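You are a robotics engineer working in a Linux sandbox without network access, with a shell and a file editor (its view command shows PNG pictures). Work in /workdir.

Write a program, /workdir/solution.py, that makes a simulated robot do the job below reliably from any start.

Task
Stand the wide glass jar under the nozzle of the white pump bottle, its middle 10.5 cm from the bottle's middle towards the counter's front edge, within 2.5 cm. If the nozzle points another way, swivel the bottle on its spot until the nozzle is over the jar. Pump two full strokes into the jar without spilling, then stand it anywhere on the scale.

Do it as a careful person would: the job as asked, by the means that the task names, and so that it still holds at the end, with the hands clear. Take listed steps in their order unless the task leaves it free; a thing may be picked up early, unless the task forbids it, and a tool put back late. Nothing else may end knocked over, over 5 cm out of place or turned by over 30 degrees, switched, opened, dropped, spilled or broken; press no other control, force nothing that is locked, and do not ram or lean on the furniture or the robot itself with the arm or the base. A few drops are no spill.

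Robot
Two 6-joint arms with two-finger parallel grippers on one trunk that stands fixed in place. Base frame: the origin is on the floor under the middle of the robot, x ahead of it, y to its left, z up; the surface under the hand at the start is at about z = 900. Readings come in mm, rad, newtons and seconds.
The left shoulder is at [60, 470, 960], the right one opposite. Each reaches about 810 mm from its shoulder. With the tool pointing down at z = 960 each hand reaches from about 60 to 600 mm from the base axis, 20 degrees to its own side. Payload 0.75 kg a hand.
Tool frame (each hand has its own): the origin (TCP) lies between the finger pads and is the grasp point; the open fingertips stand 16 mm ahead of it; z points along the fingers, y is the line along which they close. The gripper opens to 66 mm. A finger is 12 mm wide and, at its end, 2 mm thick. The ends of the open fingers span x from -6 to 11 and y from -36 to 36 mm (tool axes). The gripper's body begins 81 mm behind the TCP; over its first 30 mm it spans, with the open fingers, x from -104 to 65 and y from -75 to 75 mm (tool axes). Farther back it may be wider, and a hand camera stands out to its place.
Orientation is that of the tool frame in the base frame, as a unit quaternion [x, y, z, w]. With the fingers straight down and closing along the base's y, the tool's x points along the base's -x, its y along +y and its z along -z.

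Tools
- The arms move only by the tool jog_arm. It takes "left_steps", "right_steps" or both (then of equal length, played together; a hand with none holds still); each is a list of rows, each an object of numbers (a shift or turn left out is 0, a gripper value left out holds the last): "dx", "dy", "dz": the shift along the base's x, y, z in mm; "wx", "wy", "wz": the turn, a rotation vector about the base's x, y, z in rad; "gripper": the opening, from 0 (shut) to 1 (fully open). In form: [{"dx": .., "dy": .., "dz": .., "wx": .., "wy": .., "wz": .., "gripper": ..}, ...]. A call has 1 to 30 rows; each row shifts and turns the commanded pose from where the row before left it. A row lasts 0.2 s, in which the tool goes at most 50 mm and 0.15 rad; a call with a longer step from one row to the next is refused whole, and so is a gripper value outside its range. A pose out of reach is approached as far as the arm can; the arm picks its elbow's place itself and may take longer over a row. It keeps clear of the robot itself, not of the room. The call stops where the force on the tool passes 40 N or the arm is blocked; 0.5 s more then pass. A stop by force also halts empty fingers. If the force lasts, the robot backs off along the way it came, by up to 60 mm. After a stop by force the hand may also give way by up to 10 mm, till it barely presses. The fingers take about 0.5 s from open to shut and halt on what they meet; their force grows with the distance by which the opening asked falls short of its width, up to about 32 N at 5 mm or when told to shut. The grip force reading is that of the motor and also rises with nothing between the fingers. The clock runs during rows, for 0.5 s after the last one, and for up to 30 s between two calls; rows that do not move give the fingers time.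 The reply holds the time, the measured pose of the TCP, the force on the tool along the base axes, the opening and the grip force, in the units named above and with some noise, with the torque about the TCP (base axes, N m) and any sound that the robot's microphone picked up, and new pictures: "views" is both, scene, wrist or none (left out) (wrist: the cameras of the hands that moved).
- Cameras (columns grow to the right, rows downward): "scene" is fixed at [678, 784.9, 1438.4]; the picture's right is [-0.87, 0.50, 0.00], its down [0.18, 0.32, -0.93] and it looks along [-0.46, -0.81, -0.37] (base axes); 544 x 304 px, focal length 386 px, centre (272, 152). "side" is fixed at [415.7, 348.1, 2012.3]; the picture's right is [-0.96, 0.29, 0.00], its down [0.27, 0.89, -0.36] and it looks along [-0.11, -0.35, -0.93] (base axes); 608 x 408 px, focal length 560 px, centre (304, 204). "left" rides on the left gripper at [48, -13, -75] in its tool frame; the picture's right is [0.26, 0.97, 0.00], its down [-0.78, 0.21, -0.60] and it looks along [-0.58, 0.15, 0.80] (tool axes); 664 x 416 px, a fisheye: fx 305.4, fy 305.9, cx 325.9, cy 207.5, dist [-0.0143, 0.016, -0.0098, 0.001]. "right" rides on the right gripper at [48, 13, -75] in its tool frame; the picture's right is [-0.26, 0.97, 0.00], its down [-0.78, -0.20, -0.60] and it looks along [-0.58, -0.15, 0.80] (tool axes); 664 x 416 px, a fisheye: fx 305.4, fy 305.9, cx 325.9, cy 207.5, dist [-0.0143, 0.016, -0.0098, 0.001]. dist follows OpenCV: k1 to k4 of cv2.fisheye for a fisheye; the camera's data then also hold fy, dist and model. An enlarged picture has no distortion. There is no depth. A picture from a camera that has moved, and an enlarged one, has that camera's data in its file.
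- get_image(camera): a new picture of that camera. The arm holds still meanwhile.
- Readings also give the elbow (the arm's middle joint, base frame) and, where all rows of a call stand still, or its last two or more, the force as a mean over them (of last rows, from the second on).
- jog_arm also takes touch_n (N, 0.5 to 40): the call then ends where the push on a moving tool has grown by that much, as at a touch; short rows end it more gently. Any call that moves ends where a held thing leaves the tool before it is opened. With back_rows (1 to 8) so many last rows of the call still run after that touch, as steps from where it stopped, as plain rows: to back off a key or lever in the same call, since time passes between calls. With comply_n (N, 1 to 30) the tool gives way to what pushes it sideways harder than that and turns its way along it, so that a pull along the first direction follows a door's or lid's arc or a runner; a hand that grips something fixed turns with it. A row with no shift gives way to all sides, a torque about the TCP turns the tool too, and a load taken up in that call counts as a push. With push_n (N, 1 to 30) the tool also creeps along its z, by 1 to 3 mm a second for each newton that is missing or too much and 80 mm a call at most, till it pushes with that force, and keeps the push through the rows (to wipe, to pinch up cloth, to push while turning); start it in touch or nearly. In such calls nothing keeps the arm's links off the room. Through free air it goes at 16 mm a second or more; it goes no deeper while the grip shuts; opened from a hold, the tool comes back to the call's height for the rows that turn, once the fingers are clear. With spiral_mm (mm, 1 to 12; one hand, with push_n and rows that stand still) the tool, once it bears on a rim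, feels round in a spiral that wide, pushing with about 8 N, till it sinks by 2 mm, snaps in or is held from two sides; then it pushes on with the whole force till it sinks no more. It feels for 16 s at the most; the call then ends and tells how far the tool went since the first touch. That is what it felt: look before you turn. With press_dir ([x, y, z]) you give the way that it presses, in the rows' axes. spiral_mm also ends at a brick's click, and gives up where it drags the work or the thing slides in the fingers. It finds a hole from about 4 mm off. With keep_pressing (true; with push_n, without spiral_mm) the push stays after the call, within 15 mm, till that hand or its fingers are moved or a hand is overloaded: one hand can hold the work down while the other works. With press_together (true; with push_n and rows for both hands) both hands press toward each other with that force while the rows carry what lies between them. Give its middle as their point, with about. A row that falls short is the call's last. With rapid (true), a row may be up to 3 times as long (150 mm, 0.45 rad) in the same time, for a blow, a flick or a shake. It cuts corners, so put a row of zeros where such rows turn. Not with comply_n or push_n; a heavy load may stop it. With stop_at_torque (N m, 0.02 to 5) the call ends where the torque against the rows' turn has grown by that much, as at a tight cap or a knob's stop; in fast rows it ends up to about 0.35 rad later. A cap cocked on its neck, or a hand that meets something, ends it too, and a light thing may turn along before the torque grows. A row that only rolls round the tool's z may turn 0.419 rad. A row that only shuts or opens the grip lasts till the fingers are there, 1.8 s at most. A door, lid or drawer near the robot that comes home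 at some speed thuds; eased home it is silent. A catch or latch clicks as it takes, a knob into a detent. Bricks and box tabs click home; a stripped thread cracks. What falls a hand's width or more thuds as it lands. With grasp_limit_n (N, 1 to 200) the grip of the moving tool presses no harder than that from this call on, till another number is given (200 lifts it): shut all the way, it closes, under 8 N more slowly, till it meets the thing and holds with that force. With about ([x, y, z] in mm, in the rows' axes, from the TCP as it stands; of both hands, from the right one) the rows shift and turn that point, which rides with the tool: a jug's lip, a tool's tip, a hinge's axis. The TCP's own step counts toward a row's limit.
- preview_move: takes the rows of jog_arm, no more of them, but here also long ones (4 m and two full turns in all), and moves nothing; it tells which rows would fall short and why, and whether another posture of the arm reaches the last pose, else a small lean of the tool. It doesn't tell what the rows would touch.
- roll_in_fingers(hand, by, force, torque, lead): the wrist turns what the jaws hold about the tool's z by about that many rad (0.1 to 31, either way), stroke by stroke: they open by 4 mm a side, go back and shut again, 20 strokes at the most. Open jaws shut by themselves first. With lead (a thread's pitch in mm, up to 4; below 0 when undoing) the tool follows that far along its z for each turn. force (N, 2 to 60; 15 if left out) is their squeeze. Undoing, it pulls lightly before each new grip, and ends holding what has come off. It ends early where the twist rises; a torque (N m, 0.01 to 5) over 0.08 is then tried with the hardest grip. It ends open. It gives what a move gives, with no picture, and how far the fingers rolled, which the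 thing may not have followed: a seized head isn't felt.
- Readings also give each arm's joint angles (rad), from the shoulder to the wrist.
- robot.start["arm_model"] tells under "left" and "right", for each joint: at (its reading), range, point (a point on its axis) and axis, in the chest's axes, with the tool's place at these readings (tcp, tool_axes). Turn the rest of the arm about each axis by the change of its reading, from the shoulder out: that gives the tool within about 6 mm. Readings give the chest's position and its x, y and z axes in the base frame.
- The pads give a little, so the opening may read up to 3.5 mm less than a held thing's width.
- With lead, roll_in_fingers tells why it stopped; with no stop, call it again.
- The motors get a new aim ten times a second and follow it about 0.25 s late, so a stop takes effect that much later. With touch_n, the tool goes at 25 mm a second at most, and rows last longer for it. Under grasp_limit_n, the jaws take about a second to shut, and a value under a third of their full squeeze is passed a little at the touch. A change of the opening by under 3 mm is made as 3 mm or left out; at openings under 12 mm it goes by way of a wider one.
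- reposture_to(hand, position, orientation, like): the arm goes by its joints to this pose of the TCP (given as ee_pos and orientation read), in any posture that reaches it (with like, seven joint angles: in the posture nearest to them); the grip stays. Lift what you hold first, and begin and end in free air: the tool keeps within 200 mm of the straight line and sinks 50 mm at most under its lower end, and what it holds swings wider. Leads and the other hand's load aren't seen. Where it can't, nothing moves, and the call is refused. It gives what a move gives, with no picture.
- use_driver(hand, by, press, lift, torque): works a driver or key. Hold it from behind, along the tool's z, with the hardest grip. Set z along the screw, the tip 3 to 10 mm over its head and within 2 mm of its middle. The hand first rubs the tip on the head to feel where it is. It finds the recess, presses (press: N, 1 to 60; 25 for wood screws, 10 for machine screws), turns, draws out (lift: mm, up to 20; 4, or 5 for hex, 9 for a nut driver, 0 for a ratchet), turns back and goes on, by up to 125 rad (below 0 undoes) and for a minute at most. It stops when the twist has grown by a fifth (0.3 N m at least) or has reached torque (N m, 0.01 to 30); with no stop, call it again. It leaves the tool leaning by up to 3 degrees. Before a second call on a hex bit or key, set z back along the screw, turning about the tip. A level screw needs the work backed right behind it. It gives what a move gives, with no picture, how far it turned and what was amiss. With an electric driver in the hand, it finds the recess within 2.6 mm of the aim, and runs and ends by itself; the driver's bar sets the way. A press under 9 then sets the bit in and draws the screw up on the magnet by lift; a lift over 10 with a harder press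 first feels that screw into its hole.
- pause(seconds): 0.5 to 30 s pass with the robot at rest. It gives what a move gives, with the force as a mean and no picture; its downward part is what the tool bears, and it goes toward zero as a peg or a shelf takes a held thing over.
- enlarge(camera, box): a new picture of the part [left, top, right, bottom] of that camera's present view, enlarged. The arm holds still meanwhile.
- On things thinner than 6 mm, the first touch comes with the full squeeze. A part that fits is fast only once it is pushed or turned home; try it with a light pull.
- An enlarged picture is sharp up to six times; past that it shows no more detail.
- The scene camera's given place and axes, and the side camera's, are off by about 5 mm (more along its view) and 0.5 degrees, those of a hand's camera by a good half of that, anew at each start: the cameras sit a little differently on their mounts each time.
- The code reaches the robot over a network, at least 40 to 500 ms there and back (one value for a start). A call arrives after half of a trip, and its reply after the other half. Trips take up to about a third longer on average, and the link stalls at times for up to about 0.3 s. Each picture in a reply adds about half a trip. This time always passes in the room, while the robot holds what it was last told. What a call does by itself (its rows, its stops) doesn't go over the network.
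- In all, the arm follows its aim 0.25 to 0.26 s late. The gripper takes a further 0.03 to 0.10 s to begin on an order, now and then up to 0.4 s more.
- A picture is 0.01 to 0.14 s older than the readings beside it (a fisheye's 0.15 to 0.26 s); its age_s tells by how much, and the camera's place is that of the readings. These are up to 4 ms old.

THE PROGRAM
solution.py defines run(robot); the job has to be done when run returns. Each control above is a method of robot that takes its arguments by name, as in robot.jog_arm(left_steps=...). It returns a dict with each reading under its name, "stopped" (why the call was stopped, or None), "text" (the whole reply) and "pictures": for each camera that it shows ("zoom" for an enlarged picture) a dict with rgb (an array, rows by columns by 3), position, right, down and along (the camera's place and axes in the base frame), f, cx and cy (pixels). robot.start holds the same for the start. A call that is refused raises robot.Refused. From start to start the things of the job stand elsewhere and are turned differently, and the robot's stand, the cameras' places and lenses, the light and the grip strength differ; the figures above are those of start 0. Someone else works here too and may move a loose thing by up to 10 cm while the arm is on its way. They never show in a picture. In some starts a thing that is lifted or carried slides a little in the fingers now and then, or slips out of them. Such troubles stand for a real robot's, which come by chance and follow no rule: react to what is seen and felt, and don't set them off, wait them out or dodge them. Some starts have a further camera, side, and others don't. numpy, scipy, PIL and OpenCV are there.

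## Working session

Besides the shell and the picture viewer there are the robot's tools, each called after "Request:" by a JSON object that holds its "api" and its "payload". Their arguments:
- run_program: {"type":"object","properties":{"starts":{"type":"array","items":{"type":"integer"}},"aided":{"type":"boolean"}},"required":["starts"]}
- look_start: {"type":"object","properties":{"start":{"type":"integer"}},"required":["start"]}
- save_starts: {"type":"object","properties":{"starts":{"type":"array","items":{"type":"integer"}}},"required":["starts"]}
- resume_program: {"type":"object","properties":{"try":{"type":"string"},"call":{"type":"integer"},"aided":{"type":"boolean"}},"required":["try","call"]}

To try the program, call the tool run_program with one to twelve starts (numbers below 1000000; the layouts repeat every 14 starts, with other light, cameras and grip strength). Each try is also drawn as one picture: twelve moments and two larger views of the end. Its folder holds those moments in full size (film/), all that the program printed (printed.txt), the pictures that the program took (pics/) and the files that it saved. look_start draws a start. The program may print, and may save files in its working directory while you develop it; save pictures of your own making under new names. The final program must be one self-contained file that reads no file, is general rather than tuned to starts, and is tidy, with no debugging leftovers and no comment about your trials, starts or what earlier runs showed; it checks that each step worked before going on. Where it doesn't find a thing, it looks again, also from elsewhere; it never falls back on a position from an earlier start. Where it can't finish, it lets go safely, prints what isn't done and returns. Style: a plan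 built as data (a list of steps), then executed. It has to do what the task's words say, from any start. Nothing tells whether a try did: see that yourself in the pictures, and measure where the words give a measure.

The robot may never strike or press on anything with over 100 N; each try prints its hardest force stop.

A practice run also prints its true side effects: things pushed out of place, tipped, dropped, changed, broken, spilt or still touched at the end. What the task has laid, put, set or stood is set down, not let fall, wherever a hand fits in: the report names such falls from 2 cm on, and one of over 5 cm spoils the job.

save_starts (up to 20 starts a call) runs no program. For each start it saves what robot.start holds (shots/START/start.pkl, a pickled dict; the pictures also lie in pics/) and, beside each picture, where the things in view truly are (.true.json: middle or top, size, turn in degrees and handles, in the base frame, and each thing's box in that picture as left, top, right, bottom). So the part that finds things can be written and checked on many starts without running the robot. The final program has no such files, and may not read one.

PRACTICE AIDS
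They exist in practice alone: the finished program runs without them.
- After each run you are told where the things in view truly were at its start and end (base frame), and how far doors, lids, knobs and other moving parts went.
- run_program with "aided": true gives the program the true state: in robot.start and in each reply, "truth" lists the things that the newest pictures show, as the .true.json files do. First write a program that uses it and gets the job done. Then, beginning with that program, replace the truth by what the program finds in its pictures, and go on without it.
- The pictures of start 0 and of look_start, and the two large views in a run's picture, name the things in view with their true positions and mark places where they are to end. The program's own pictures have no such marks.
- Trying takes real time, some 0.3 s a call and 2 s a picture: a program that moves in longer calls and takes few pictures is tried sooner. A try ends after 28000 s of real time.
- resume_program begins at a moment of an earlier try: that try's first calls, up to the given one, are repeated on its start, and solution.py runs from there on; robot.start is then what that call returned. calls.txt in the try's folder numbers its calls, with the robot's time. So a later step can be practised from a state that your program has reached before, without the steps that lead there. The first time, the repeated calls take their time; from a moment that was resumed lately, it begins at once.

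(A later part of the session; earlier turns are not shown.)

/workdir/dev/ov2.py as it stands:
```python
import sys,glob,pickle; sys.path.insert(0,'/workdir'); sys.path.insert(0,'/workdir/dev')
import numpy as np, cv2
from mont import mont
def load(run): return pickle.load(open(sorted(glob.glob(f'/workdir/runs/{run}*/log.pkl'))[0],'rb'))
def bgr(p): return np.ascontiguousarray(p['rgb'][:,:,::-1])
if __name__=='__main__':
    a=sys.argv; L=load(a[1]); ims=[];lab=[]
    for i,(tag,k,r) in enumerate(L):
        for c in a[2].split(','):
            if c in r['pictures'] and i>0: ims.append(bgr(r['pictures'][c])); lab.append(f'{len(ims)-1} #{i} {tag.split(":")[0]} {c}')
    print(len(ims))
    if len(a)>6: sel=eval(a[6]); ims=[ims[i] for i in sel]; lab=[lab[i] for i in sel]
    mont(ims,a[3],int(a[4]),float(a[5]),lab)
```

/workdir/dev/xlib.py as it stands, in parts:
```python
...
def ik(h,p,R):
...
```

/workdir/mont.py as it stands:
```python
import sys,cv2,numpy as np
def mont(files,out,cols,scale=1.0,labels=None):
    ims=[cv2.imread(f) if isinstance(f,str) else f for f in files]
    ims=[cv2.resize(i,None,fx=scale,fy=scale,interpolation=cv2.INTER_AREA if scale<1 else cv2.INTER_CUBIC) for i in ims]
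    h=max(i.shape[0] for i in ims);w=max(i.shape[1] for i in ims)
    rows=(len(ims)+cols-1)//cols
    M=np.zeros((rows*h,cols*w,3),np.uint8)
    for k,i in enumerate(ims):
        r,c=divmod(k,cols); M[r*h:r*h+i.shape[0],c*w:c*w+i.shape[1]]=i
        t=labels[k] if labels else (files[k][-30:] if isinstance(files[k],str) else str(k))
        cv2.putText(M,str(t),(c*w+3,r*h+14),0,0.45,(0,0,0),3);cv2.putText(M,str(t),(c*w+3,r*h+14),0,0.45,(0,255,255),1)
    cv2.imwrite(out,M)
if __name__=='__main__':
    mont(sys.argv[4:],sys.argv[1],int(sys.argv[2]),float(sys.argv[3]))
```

```bash
cd /workdir; cat > dev/p1.py <<'E'
from ov2 import *
from xlib import ik,Rot
np.set_printoptions(suppress=True,precision=1,linewidth=220)
for run in sys.argv[1:]:
    L=load(run); print(run)
    for h in ['left']:
        p=np.array(L[0][2][h+'_ee_pos']);R=Rot.from_quat(L[0][2][h+'_orientation']).as_matrix()
        s=np.array([60,470,960.]); X=[];Y=[]
        for tag,k,r in L[1:]:
            if h+'_steps' not in k: continue
            for row in k[h+'_steps']:
                p=p+[row.get(a,0) for a in('dx','dy','dz')]; R=Rot.from_rotvec([row.get(a,0) for a in('wx','wy','wz')]).as_matrix()@R
            pm=np.array(r[h+'_ee_pos']);Rm=Rot.from_quat(r[h+'_orientation']).as_matrix()
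            if r['stopped']: p,R=pm,Rm; print('stop'); continue
            q=ik(h,p,R); qm=ik(h,pm,Rm)
            if q is None or qm is None: continue
            f=(pm-s)*[1,1,0]; f/=np.linalg.norm(f); y=np.cross([0,0,1],f); F=np.array(r[h+'_contact_force']);T=np.array(r[h+'_ft_torque'])
            pts=[s,np.array(r[h+'_elbow']),pm-200*Rm[:,2]]
            tau=np.array([(np.cross((pm-o)/1000,F)+T)@y for o in pts]); e=(qm-q)[[1,2,4]]
            X.append(e);Y.append(tau)
            if tag[0]=='P':
                now=[t for t in r['truth'] if 'pump' in t['name']]
                print(f'{tag[:6]:6s} tcp r,z',np.array([(pm-s)@f,pm[2]]),'err',np.array([(pm-p)@f,(pm-p)@y,(pm-p)[2]]),'q',np.degrees(qm[[1,2,3,4]]),'dq',np.degrees(e),'tau',tau,'F',np.array([F@f,F@y,F[2]]),'T',round(T@y,2),(now[0]['now'],round((np.array(now[0]['handles'][0])-s)@f,1)) if now else '')
        X=np.array(X);Y=np.array(Y)
        for j in range(3): print('k',np.polyfit(X[:,j],Y[:,j],1),np.std(Y[:,j]-np.polyval(np.polyfit(X[:,j],Y[:,j],1),X[:,j])).round(2))
E
python3 dev/p1.py 009_start11 009_start4 2>&1 | cut -c1-220
```

```text
009_start11
Pfar:j tcp r,z [ 680.9 1167.7] err [  0.    0.4 -10.5] q [29.8 49.8  0.5 33. ] dq [-0.3  2.1 -1.2] tau [1.8 5.5 3.6] F [-25.7   1.1 -11. ] T -0.37 (-0.0, np.float64(690.5))
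Pfar:j tcp r,z [ 680.3 1178. ] err [ 1.3  1.6 -9.1] q [30.2 47.3  0.8 35. ] dq [ 0.   1.5 -1. ] tau [1.9 5.6 3.8] F [-26.6   0.9 -11.9] T -0.39 (-0.0, np.float64(690.5))
Pnear: tcp r,z [ 708.1 1158.4] err [  0.7  -2.2 -11.2] q [38.6 36.1  0.  38. ] dq [-0.4  2.5 -1.4] tau [3.3 6.2 4.6] F [-31.7  -0.7 -14. ] T -0.38 (-0.0, np.float64(690.5))
Pnear: tcp r,z [ 709.1 1161.5] err [  1.1  -2.5 -10.3] q [39.4 34.3 -0.3 39. ] dq [-0.3  2.2 -1.3] tau [2.5 5.4 4.3] F [-30.3  -0.3 -12.7] T -0.36 (-0.0, np.float64(690.5))
Pover: tcp r,z [ 709.4 1161.5] err [ 1.8 -1.9 -9.3] q [39.5 34.1 -0.7 39. ] dq [ 0.1  1.2 -0.8] tau [-2.  -0.9  0. ] F [-3.3 -0.6  2.1] T 0.17 (-0.0, np.float64(690.5))
Ppress tcp r,z [ 713.  1133.8] err [  5.4  -1.9 -17. ] q [38.4 41.5 -0.9 32.8] dq [ 1.3  0.6 -1.2] tau [-3.4 -6.5 -4.4] F [31.3 -1.2 13. ] T 0.41 (4.7, np.float64(690.5))
Ppress tcp r,z [ 711.3 1132.7] err [  3.6  -1.8 -10.1] q [37.2 44.1 -1.  30.7] dq [ 0.7  0.7 -1.4] tau [-4.1 -7.1 -4.4] F [30.   0.2 13.7] T 0.42 (6.3, np.float64(689.1))
Ppress tcp r,z [ 709.9 1131.4] err [ 2.2 -1.6 -3.4] q [36.4 46.3 -1.  28.8] dq [ 0.3  0.5 -1.4] tau [-5.9 -8.1 -4.5] F [28.2  0.2 15.7] T 0.43 (7.9, np.float64(687.7))
Ppress tcp r,z [ 709.  1130.3] err [ 1.4 -1.5  3.5] q [35.7 48.2 -0.7 26.8] dq [-0.1  0.4 -1.5] tau [-6.5 -8.6 -4.6] F [27.7  0.3 16.5] T 0.46 (9.2, np.float64(686.3))
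Ppress tcp r,z [ 709.1 1128.7] err [ 1.4 -1.9  9.9] q [35.3 49.5 -1.2 25.2] dq [-0.2 -0.3 -1.5] tau [-8.1 -9.7 -4.9] F [27.4  0.1 18.6] T 0.51 (10.9, np.float64(687.7))
Ppress tcp r,z [ 707.5 1127.6] err [-0.2 -1.4 16.8] q [34.6 51.4 -1.5 23.4] dq [-0.8 -0.2 -1.6] tau [ -9.6 -10.5  -5. ] F [25.2  0.1 20.3] T 0.53 (12.4, np.float64(686.3))
Ppress tcp r,z [ 706.9 1126.4] err [-0.7 -1.6 23.6] q [34.1 52.8 -1.  21.8] dq [-1.2 -0.5 -1.6] tau [-10.1 -10.9  -5. ] F [25.  -0.6 21. ] T 0.57 (13.7, np.float64(684.9))
Ppress tcp r,z [ 705.4 1125. ] err [-2.2 -1.4 30.2] q [33.4 54.7 -1.2 19.9] dq [-1.8 -0.2 -2. ] tau [-12.1 -12.3  -5.4] F [24.3 -0.1 23.6] T 0.58 (15.6, np.float64(684.9))
Ppress tcp r,z [ 704.8 1122.9] err [-2.8 -1.5 36.1] q [33.1 56.2 -1.1 18. ] dq [-2.2 -0.1 -2.4] tau [-13.7 -13.5  -5.9] F [24.8  0.7 26. ] T 0.58 (17.8, np.float64(683.5))
Ppress tcp r,z [ 705.5 1122.4] err [-2.2 -1.5 43.6] q [33.  56.7 -2.2 16.9] dq [-2.3 -1.  -2. ] tau [-15.4 -14.   -5.8] F [20.6 -0.5 27.4] T 0.62 (18.1, np.float64(684.9))
Pdown: tcp r,z [ 708.6 1161. ] err [ 0.9 -1.  -9.8] q [38.9 35.4 -0.8 38.2] dq [-0.5  2.5 -1.6] tau [2.3 5.3 4.2] F [-30.    1.1 -12.3] T -0.37 (-0.0, np.float64(690.5))
Pdown: tcp r,z [ 709.4 1166.5] err [ 0.9  0.  -9.8] q [40.2 31.7 -0.6 40.7] dq [-0.5  2.6 -1.4] tau [2.2 4.9 4.2] F [-29.4  -0.4 -12.2] T -0.34 (-0.0, np.float64(690.5))
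Pup:jo tcp r,z [ 712.2 1153.4] err [  3.7   1.  -17.9] q [40.4 33.5 -0.8 39.4] dq [ 0.6  1.7 -0.9] tau [-2.7 -4.  -2.9] F [19.2 -0.2  9.6] T 0.41 (-0.0, np.float64(690.5))
Pup:jo tcp r,z [ 710.4 1156.9] err [  4.7   1.3 -22.5] q [40.4 32.8 -0.6 40.5] dq [ 0.5  2.6 -1.5] tau [4.1 4.7 3. ] F [-17.    0.3 -11.1] T -0.42 (-0.0, np.float64(690.5))
Pup:jo tcp r,z [ 708.6 1163.8] err [  3.9   0.5 -20.2] q [40.3 31.7 -0.3 41.4] dq [-0.   3.3 -1.9] tau [3.  4.3 3.2] F [-20.6   1.1 -10.8] T -0.41 (-0.0, np.float64(690.5))
Ppress tcp r,z [ 702.5 1125.2] err [-2.3  0.2 33.2] q [32.6 56.3 -0.4 18.9] dq [-1.9 -0.4 -1.9] tau [-12.4 -12.6  -5.5] F [24.3  0.6 24.3] T 0.62 (16.1, np.float64(681.9))
Pdown: tcp r,z [ 706.9 1174.7] err [ 2.1 -0.8 -9.3] q [40.3 29.9 -0.5 42.3] dq [ 0.   1.5 -1. ] tau [2.6 5.2 4.5] F [-30.7  -0.2 -13.6] T -0.39 (-0.0, np.float64(690.5))
Pdown: tcp r,z [ 709.  1169.6] err [ 2.5 -1.4 -8.5] q [40.7 30.2 -0.5 41.8] dq [ 0.6  0.1 -0.1] tau [-2.9 -3.2 -2. ] F [11.9 -0.2  8.3] T 0.45 (-0.0, np.float64(690.5))
Pup:jo tcp r,z [ 714.  1138.8] err [  7.8  -1.7 -33.5] q [40.9 34.6 -0.6 39.2] dq [ 2.1  1.2 -0.5] tau [-0.8 -4.8 -4.4] F [35.2 -0.9 10.5] T 0.41 (-0.0, np.float64(690.5))
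Pup:jo tcp r,z [ 702.  1188.8] err [ 1.3 -2.3 -8.5] q [40.7 26.3 -0.6 45.6] dq [-0.8  2.8 -1.5] tau [1.8 4.1 4. ] F [-27.6  -0.  -12.1] T -0.34 (-0.0, np.float64(690.5))
Pup:jo tcp r,z [ 715.6 1137.7] err [  8.2  -1.6 -34.6] q [41.5 33.7 -0.7 39.5] dq [ 2.1  1.4 -0.8] tau [-0.7 -4.7 -4.4] F [35.5 -0.  10.3] T 0.41 (-0.0, np.float64(690.5))
Pup:jo tcp r,z [ 702.  1188.9] err [ 1.5 -1.5 -9.5] q [40.7 26.3 -0.7 45.6] dq [-0.9  3.3 -1.9] tau [2.6 4.7 4.3] F [-28.7   0.5 -13.5] T -0.35 (-0.0, np.float64(690.5))
Pup:jo tcp r,z [ 600.3 1206.7] err [  9.9  -0.7 -21.7] q [12.1 68.9 -0.8 33.1] dq [ 2.2 -0.1 -0.1] tau [-0.2 -4.9 -3. ] F [21.  -1.   9.6] T 0.43 (-0.0, np.float64(690.5))
Pup:jo tcp r,z [ 389.9 1263.1] err [  9.8  -0.  -13.6] q [-1.6 55.5  0.1 97.4] dq [ 1.1  1.5 -1.3] tau [3.1 2.5 0.4] F [ 0.5  1.3 -8.3] T -0.3 (-0.0, np.float64(686.3))
Pup:jo tcp r,z [ 388.3 1264.7] err [  8.2   0.  -12. ] q [-1.5 54.9  0.3 98.1] dq [ 1.1  0.9 -0.6] tau [ 2.1  0.5 -0.8] F [ 4.6  1.5 -2.2] T -0.21 (-0.0, np.float64(686.3))
k [145.5  -1.3] 3.92
k [260.7  -5.5] 3.72
k [35.1  0.1] 3.23
009_start4
Pfar:j tcp r,z [ 637.3 1167.8] err [-2.1  1.7 -6.9] q [18.8 67.3 -0.7 26.7] dq [-0.3  1.4 -0.3] tau [2.2 6.5 3.5] F [-22.9   1.7 -11.7] T -0.45 (-0.0, np.float64(656.7))
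Pfar:j tcp r,z [ 638.7 1174.5] err [-2.1  1.  -7.9] q [19.3 65.2  0.8 28.3] dq [-0.4  1.6 -0.4] tau [1.8 6.  3.4] F [-22.2   1.4 -10.9] T -0.37 (-0.0, np.float64(656.7))
Pnear: tcp r,z [ 664.6 1162.2] err [-1.2 -0.6 -6.9] q [25.2 58.3  0.9 29.3] dq [-0.2  1.1 -0.1] tau [0.7 5.4 3.4] F [-26.3   0.4  -9.7] T -0.39 (-0.0, np.float64(656.7))
Pover: tcp r,z [ 673.2 1159.5] err [-1.2 -3.5 -7.6] q [27.4 55.2  0.3 30.2] dq [-0.2  1.3 -0.2] tau [1.8 6.  3.7] F [-26.6  -0.8 -11.2] T -0.41 (-0.0, np.float64(656.7))
Pover: tcp r,z [ 674.  1160.3] err [-0.5 -4.3 -7.4] q [27.6 54.7 -0.  30.5] dq [-0.   1.  -0.1] tau [1.7 6.2 3.9] F [-28.3  -0.8 -11.5] T -0.37 (-0.0, np.float64(656.7))
Ppress tcp r,z [ 676.4 1138.6] err [ 1.8 -2.7 -9.1] q [27.7 58.7 -0.5 26.5] dq [0.7 0.1 0.1] tau [-3.6 -4.9 -2.3] F [13.4 -1.8  9.6] T 0.5 (1.1, np.float64(656.7))
Ppress tcp r,z [ 677.9 1131.4] err [ 3.3 -2.8 -8.3] q [27.8 60.2 -0.8 24.3] dq [ 0.9 -0.  -0.5] tau [-4.  -6.8 -3.4] F [21.8 -2.1 12.2] T 0.53 (8.0, np.float64(656.7))
Ppress tcp r,z [ 677.6 1128.7] err [ 3.  -2.6 -3. ] q [27.4 61.9 -0.8 22.1] dq [ 0.5  0.  -1.1] tau [-5.3 -9.1 -4.5] F [28.6 -0.7 15.6] T 0.46 (10.8, np.float64(656.7))
Ppress tcp r,z [ 676.7 1126.9] err [ 2.1 -2.3  3.2] q [27.  63.3 -1.4 20.6] dq [ 0.2 -0.2 -1.1] tau [-5.9 -9.5 -4.5] F [27.8 -0.8 16.3] T 0.5 (12.8, np.float64(655.3))
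Ppress tcp r,z [ 676.1 1124.7] err [ 1.5 -2.4  9. ] q [26.7 64.7 -1.1 18.8] dq [-0.2 -0.3 -1.3] tau [ -7.3 -10.4  -4.8] F [27.  -1.3 18.2] T 0.53 (15.3, np.float64(655.3))
Ppress tcp r,z [ 676.  1122.6] err [ 1.4 -2.3 14.9] q [26.6 65.7 -1.5 17.3] dq [-0.4 -0.6 -1.4] tau [ -8.7 -11.4  -5. ] F [26.7 -2.  20.1] T 0.54 (17.5, np.float64(655.3))
Ppress tcp r,z [ 675.3 1120.7] err [ 0.8 -2.5 21. ] q [26.3 66.9 -1.9 15.8] dq [-0.8 -0.7 -1.5] tau [-10.  -12.4  -5.3] F [26.8 -2.  22.1] T 0.59 (19.4, np.float64(655.3))
Ppress tcp r,z [ 674.6 1120.4] err [-0.  -2.2 28.7] q [26.  68.  -2.4 14.2] dq [-1.3 -0.9 -1.6] tau [-10.7 -12.7  -5.3] F [25.8 -2.2 22.9] T 0.61 (20.0, np.float64(653.9))
Ppress tcp r,z [ 673.9 1120.7] err [-0.6 -2.1 37. ] q [25.6 69.1 -2.  12.4] dq [-1.9 -1.  -2. ] tau [-13.  -14.6  -6. ] F [26.5 -0.5 26.6] T 0.66 (20.0, np.float64(653.9))
stop
Pdown: tcp r,z [ 672.3 1210.4] err [-0.5  0.5 -3.2] q [26.3 51.6 -0.9 28.1] dq [-0.   0.2  0.5] tau [1.6 6.  3.8] F [-28.6   0.8 -13.6] T -0.41 (-0.0, np.float64(656.7))
Pdown: tcp r,z [ 678.9 1157.4] err [  4.5   1.4 -11.1] q [26.5 61.  -0.2 19.1] dq [ 1.3 -0.9  0.9] tau [-1.9 -4.2 -2. ] F [16.   0.6  8.1] T 0.46 (-0.0, np.float64(656.7))
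Pdown: tcp r,z [ 678.2 1153.5] err [  8.7   1.7 -22.9] q [26.5 61.4 -0.3 19.5] dq [ 2.4 -0.8  0.4] tau [ 1.7 -4.1 -3. ] F [27.5 -0.5  4.8] T -0.4 (-0.0, np.float64(656.7))
Pdown: tcp r,z [ 674.9 1154. ] err [  9.6   1.7 -34.2] q [26.  61.2 -0.1 21.3] dq [2.7 0.1 0.4] tau [5.3 3.7 1.2] F [ 0.5  0.  -8.3] T -0.38 (-0.0, np.float64(656.7))
Pdown: tcp r,z [ 674.1 1170. ] err [  9.7   1.5 -29.5] q [26.  58.5  0.3 23.6] dq [ 2.6 -0.3  0.5] tau [5.8 4.8 1.9] F [ -4.2   1.4 -10.4] T -0.38 (-0.0, np.float64(656.7))
Pup:jo tcp r,z [ 673.7 1164.3] err [  9.3   0.5 -25.5] q [25.7 60.2  0.3 22.1] dq [ 2.6 -1.   1. ] tau [ 1.2 -4.7 -2.9] F [30.1 -0.5  8. ] T 0.43 (-0.0, np.float64(656.7))
Pup:jo tcp r,z [ 673.4 1162.2] err [  8.7  -0.9 -23.6] q [25.5 61.   0.1 21.3] dq [ 2.4 -1.   1. ] tau [ 0.6 -4.7 -2.8] F [27.9  0.5  8.1] T 0.44 (-0.0, np.float64(656.7))
Ppress tcp r,z [ 664.5 1125.2] err [-0.2 -0.6 23.4] q [23.  75.2  1.8  4.5] dq [-1.  -1.3 -0.2] tau [ -7.8 -10.8  -4.2] F [24.7  0.3 18.7] T 0.5 (17.5, np.float64(651.7))
Pdown: tcp r,z [ 662.5 1184.2] err [-2.2 -0.2 -1.6] q [22.7 62.4  0.1 20.8] dq [-0.4  0.5  0.6] tau [1.7 5.9 3.1] F [-24.3   1.4 -11.3] T -0.38 (-0.0, np.float64(656.7))
Pdown: tcp r,z [ 672.8 1164.5] err [-2.8  0.3 -4.3] q [25.  62.2  0.3 19.2] dq [-0.4  0.8  0.8] tau [-0.3  4.5  3. ] F [-24.2   0.9  -6.3] T 0.44 (-0.0, np.float64(656.7))
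Pup:jo tcp r,z [ 674.1 1164.3] err [-2.1  0.7 -2.2] q [25.3 62.   0.6 18.9] dq [-0.3  0.3  0.9] tau [-0.8  3.4  2.4] F [-20.2  -0.   -4.2] T 0.47 (-0.0, np.float64(656.7))
Pup:jo tcp r,z [ 574.1 1182.2] err [  8.    1.  -14.3] q [ 4.5 87.9  0.7 14.9] dq [ 2.  -1.1  1.2] tau [ 1.  -4.3 -2.2] F [20.2  2.2  6.5] T 0.29 (-0.0, np.float64(656.7))
Pup:jo tcp r,z [ 358.7 1270.6] err [ 4.3 -0.8  1.3] q [-7.9 61.3  0.2 96.7] dq [ 1.2 -1.6  0.6] tau [2.8 5.7 3.3] F [-10.3   1.3 -17.6] T -0.27 (-0.0, np.float64(651.4))
Pup:jo tcp r,z [ 357.6 1272. ] err [ 3.2 -0.8  2.7] q [-7.8 60.8  0.3 97.3] dq [ 1.3 -2.1  1.2] tau [0.6 1.8 1.4] F [-4.3  0.4 -5.1] T 0.13 (-0.0, np.float64(651.4))
k [96.7 -1.3] 3.39
k [211.9  -0.4] 4.86
k [40.3 -0.7] 2.94
```

```bash
cd /workdir; cat > dev/p2.py <<'E'
from ov2 import *
from xlib import Rot
np.set_printoptions(suppress=True,precision=1,linewidth=220)
L=load(sys.argv[1]); prev={h:np.array(L[0][2][h+'_ee_pos']) for h in('left','right')}
for i,(tag,k,r) in enumerate(L):
    for h,sg in(('left',1),('right',-1)):
        if h+'_steps' not in k: continue
        d=sum(np.array([row.get(a,0) for a in('dx','dy','dz')],float) for row in k[h+'_steps']); pm=np.array(r[h+'_ee_pos']); s=np.array([60,470*sg,960.])
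        f=(pm-s)*[1,1,0]; rr=np.linalg.norm(f); f/=rr; y=np.cross([0,0,1],f); M=np.array([f,y,[0,0,1]]); F=np.array(r[h+'_contact_force'])
        print(f'{i:3d} {tag.split(":")[0]:8s}{h[0]} r {rr:4.0f} z {pm[2]:6.1f} bend {np.degrees(r[h+"_joint angles"][3])-11.3:4.0f} cmd',M@d,'miss',M@(pm-prev[h]-d),'F',M@F,round(np.linalg.norm(F)),'w',r[h+'_width'],(r['stopped'] or '')[:60]); prev[h]=pm
E
python3 dev/p2.py 009_start11 | grep -v " P"
```

```text
  1         l r  386 z 1253.0 bend   50 cmd [ 237.5 -184.3   97.1] miss [-4.  -1.5 -2. ] F [-12.8   0.4 -14.2] 19 w 66.0 
  2         r r  389 z 1250.1 bend   51 cmd [235.9 185.9  96.7] miss [-1.5 -1.1 -4.9] F [-11.3  -0.8 -13.3] 17 w 66.0 
  7 first   l r  391 z 1254.0 bend   49 cmd [ 5.3 32.4  2. ] miss [ 1.1 -0.9 -1. ] F [-14.   -0.8 -14.8] 20 w 66.0 
  8 first   r r  362 z 1089.8 bend  106 cmd [ -29.5   33.7 -161.1] miss [ 4.5 -1.2  0.8] F [11.4 -0.4  5.3] 13 w 66.0 
  9 first   r r  362 z 1089.1 bend  107 cmd [0. 0. 0.] miss [-0.3 -0.1 -0.7] F [ 9.7 -0.8  5.1] 11 w 40.0 
 11 Amid    r r  447 z 1049.6 bend   98 cmd [ 92.   -0.3 -41.4] miss [-6.7  1.   1.9] F [-11.9   0.5  -2.4] 12 w 40.0 
 12 Amid    r r  454 z 1047.7 bend   97 cmd [ 6.7 -1.  -1.9] miss [ 0.4  0.4 -0. ] F [-12.9   0.8  -3.1] 13 w 40.0 
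 14 Anear   r r  469 z 1020.5 bend   98 cmd [ 12.1   0.  -32.6] miss [ 3.1 -0.2  5.4] F [ 0.1 -2.1  7.1] 7 w 40.0 
 15 Anear   r r  467 z 1014.1 bend  100 cmd [-3.1  0.2 -5.4] miss [ 0.9  0.3 -1. ] F [ 5.6 -1.5  7.6] 10 w 40.0 
 17 Ain     r r  467 z 1013.7 bend  100 cmd [0. 0. 0.] miss [-0.1 -0.1 -0.4] F [ 3.4 -1.3  7.2] 8 w 5.0 
 18 Ain     r r  465 z 1014.5 bend   99 cmd [ 0.  0. 15.] miss [ -2.4   0.4 -14.2] F [-1.9  0.3 -8.5] 9 w 4.7 
 19 Ain     r r  468 z 1026.4 bend   96 cmd [ 2.4 -0.4 14.2] miss [ 0.9  0.8 -2.3] F [-4.7  0.4 -9. ] 10 w 4.7 
 20 Ain     r r  622 z 1033.9 bend   54 cmd [155.2   6.3   3.7] miss [-1.4 -2.6  3.8] F [-22.7   0.9  -8.4] 24 w 4.7 
 23 Avia    r r  652 z 1030.2 bend   41 cmd [ 30.5 -32.9  -3.8] miss [0.8 3.9 0.1] F [-25.9   3.  -10.6] 28 w 4.7 
 25 Aover   r r  656 z 1012.9 bend   44 cmd [  0.    0.  -22.5] miss [3.3 2.4 5.2] F [18.7  0.1 10.4] 21 w 5.0 
 26 Aover   r r  656 z 1012.7 bend   45 cmd [ 0.  0. -6.] miss [ 0.6 -0.1  5.8] F [15.8 -0.2 14.1] 21 w 5.0 
 27 Aover   r r  656 z 1013.0 bend   45 cmd [0. 0. 8.] miss [-0.8 -0.1 -7.7] F [-15.2   2.6  -3.5] 16 w 5.0 
 28 Aover   r r  655 z 1012.2 bend   45 cmd [0. 0. 0.] miss [-0.9 -1.3 -0.8] F [-20.1   2.2  -5.1] 21 w 40.0 
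 29 Aover   r r  655 z 1053.7 bend   35 cmd [ 0.  0. 40.] miss [ 0.1 -1.1  1.5] F [-27.1   2.3  -9. ] 29 w 40.0 
 30 Aover   r r  581 z 1059.0 bend   62 cmd [-80.    0.3  20. ] miss [  5.9  -1.6 -14.7] F [21.8 -1.4  5. ] 22 w 40.0 
 31 Aover   r r  394 z 1263.3 bend   42 cmd [-189.6  -33.3  196. ] miss [ 4.5 -0.5  8.3] F [ 0.3 -0.7 -7.7] 8 w 40.0 
 32 Aover   r r  393 z 1265.3 bend   42 cmd [0. 0. 0.] miss [-1.1  0.2  2. ] F [ 4.4 -0.8 -1. ] 5 w 66.0 
 37 placed  l r  394 z 1254.9 bend   48 cmd [0. 0. 0.] miss [2.4 0.5 0.9] F [-3.  -0.7 -3.7] 5 w 8.4 
 38 placed  l r  584 z 1167.5 bend   72 cmd [194.4  43.3 -87.9] miss [-1.1 -0.   0.5] F [-0.7 -0.9  4.5] 5 w 8.4 
 83 pumped  r r  389 z 1256.2 bend   47 cmd [  9.3  99.4 -10.3] miss [-1.  -0.6  1.2] F [15.3 -0.6 17.1] 23 w 66.0 
 84 pumped  l r  477 z 1103.3 bend   84 cmd [ 100.5  -24.  -175.7] miss [-10.4  -2.8  14.3] F [ 1.5 -0.2  7. ] 7 w 66.0 
 85 pumped  l r  488 z 1086.8 bend   85 cmd [ 10.4   2.7 -14.3] miss [ 0.5 -0.5 -2.2] F [ 1.5 -1.5  7.3] 8 w 66.0 
 86 pumped  l r  488 z 1085.1 bend   85 cmd [0. 0. 0.] miss [ 0.   0.  -1.7] F [3.1 1.  6.2] 7 w 40.0 
 88 Bmid    l r  600 z 1052.0 bend   62 cmd [111.8  -2.6 -29.2] miss [ 0.2  1.8 -3.9] F [-19.2  -1.2  -6.9] 20 w 40.0 
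 90 Bnear   l r  604 z 1026.7 bend   64 cmd [  3.3  -0.5 -30.6] miss [ 0.4 -0.4  5.3] F [ 3.2 -0.2  6.2] 7 w 40.0 
 91 Bnear   l r  603 z 1020.0 bend   65 cmd [-0.4  0.4 -5.3] miss [-0.5 -0.4 -1.4] F [ 4.8 -0.1  6.8] 8 w 40.0 
 93 Bin     l r  603 z 1019.3 bend   65 cmd [0. 0. 0.] miss [-0.3  1.2 -0.7] F [-2.3  0.7  3.9] 5 w 3.7 
 94 Bin     l r  602 z 1023.5 bend   64 cmd [ 0.  0. 15.] miss [ -0.9  -0.7 -10.8] F [-17.5  -1.6  -7.4] 19 w 3.7 
 95 Bin     l r  603 z 1035.0 bend   62 cmd [ 0.9  0.7 10.8] miss [ 0.4 -0.7  0.7] F [-20.1  -0.1  -8.6] 22 w 3.4 
 96 Bin     l r  579 z 1038.5 bend   67 cmd [-29.  -35.6  19.4] miss [  6.2   3.  -15.9] F [21.9  1.2  0.1] 22 w 3.4 
 97 Bin     l r  572 z 1048.6 bend   67 cmd [-6.2 -3.1 15.9] miss [-1.  -0.9 -5.8] F [  0.4  -0.  -11.6] 12 w 3.4 
100 Bvia    l r  409 z 1078.7 bend  102 cmd [-135.7  175.5    5.9] miss [-0.4 -2.6 24.2] F [15.  -0.2 -0.5] 15 w 3.4 
101 Bvia    l r  406 z 1059.4 bend  106 cmd [  0.4   2.6 -24.2] miss [-4.  -0.2  4.9] F [ 8.2 -0.5  3.3] 9 w 3.4 
102 Bvia    l r  408 z 1059.7 bend  106 cmd [ 4.   0.2 -4.9] miss [-1.4  0.4  5.2] F [0.5 0.6 4.4] 4 w 3.4 
103 Bvia    l r  410 z 1055.0 bend  107 cmd [ 1.4 -0.4 -5.2] miss [0.1 0.4 0.5] F [ 0.2 -1.1  6.5] 7 w 3.4 
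105 Bover   l r  412 z 1038.7 bend  110 cmd [  0.    0.  -23.7] miss [ 2.  -0.9  7.4] F [ 0.9  0.8 12.4] 12 w 3.7 
106 Bover   l r  413 z 1037.8 bend  110 cmd [ 0.  0. -6.] miss [ 1.6 -0.1  5.1] F [ 0.9  0.3 15.3] 15 w 3.7 
107 Bover   l r  412 z 1037.0 bend  110 cmd [0. 0. 8.] miss [-1.3  0.3 -8.8] F [-3.6 -1.5  1.6] 4 w 3.7 
108 Bover   l r  411 z 1035.6 bend  110 cmd [0. 0. 0.] miss [-0.7 -0.2 -1.4] F [-5.4 -1.6  2. ] 6 w 39.4 
109 Bover   l r  413 z 1059.2 bend  104 cmd [ 0.  0. 40.] miss [  1.7   0.7 -16.4] F [ -0.2  -1.  -10.1] 10 w 39.7 
110 Bover   l r  411 z 1075.4 bend  102 cmd [-1.7 -0.7 16.4] miss [-0.1  0.8 -0.2] F [ 1.6  0.7 -8.2] 8 w 39.7 
111 Bover   l r  334 z 1107.6 bend  109 cmd [-80.   -0.4  20. ] miss [ 3.  -1.7 12.2] F [11.7  0.3  3.8] 12 w 39.7 
112 Bover   l r  198 z 1251.9 bend   76 cmd [-132.5   34.3  147.4] miss [-2.   0.5 -3.1] F [ -0.5   2.3 -10.6] 11 w 39.7 
113 Bover   l r  196 z 1253.8 bend   76 cmd [0. 0. 0.] miss [-1.7  0.   1.9] F [ 0.4  2.4 -7.4] 8 w 65.7 
```

```bash
cd /workdir; python3 dev/ov2.py 009_start11 left,right v/a.png 5 0.55
```

```text
30
```

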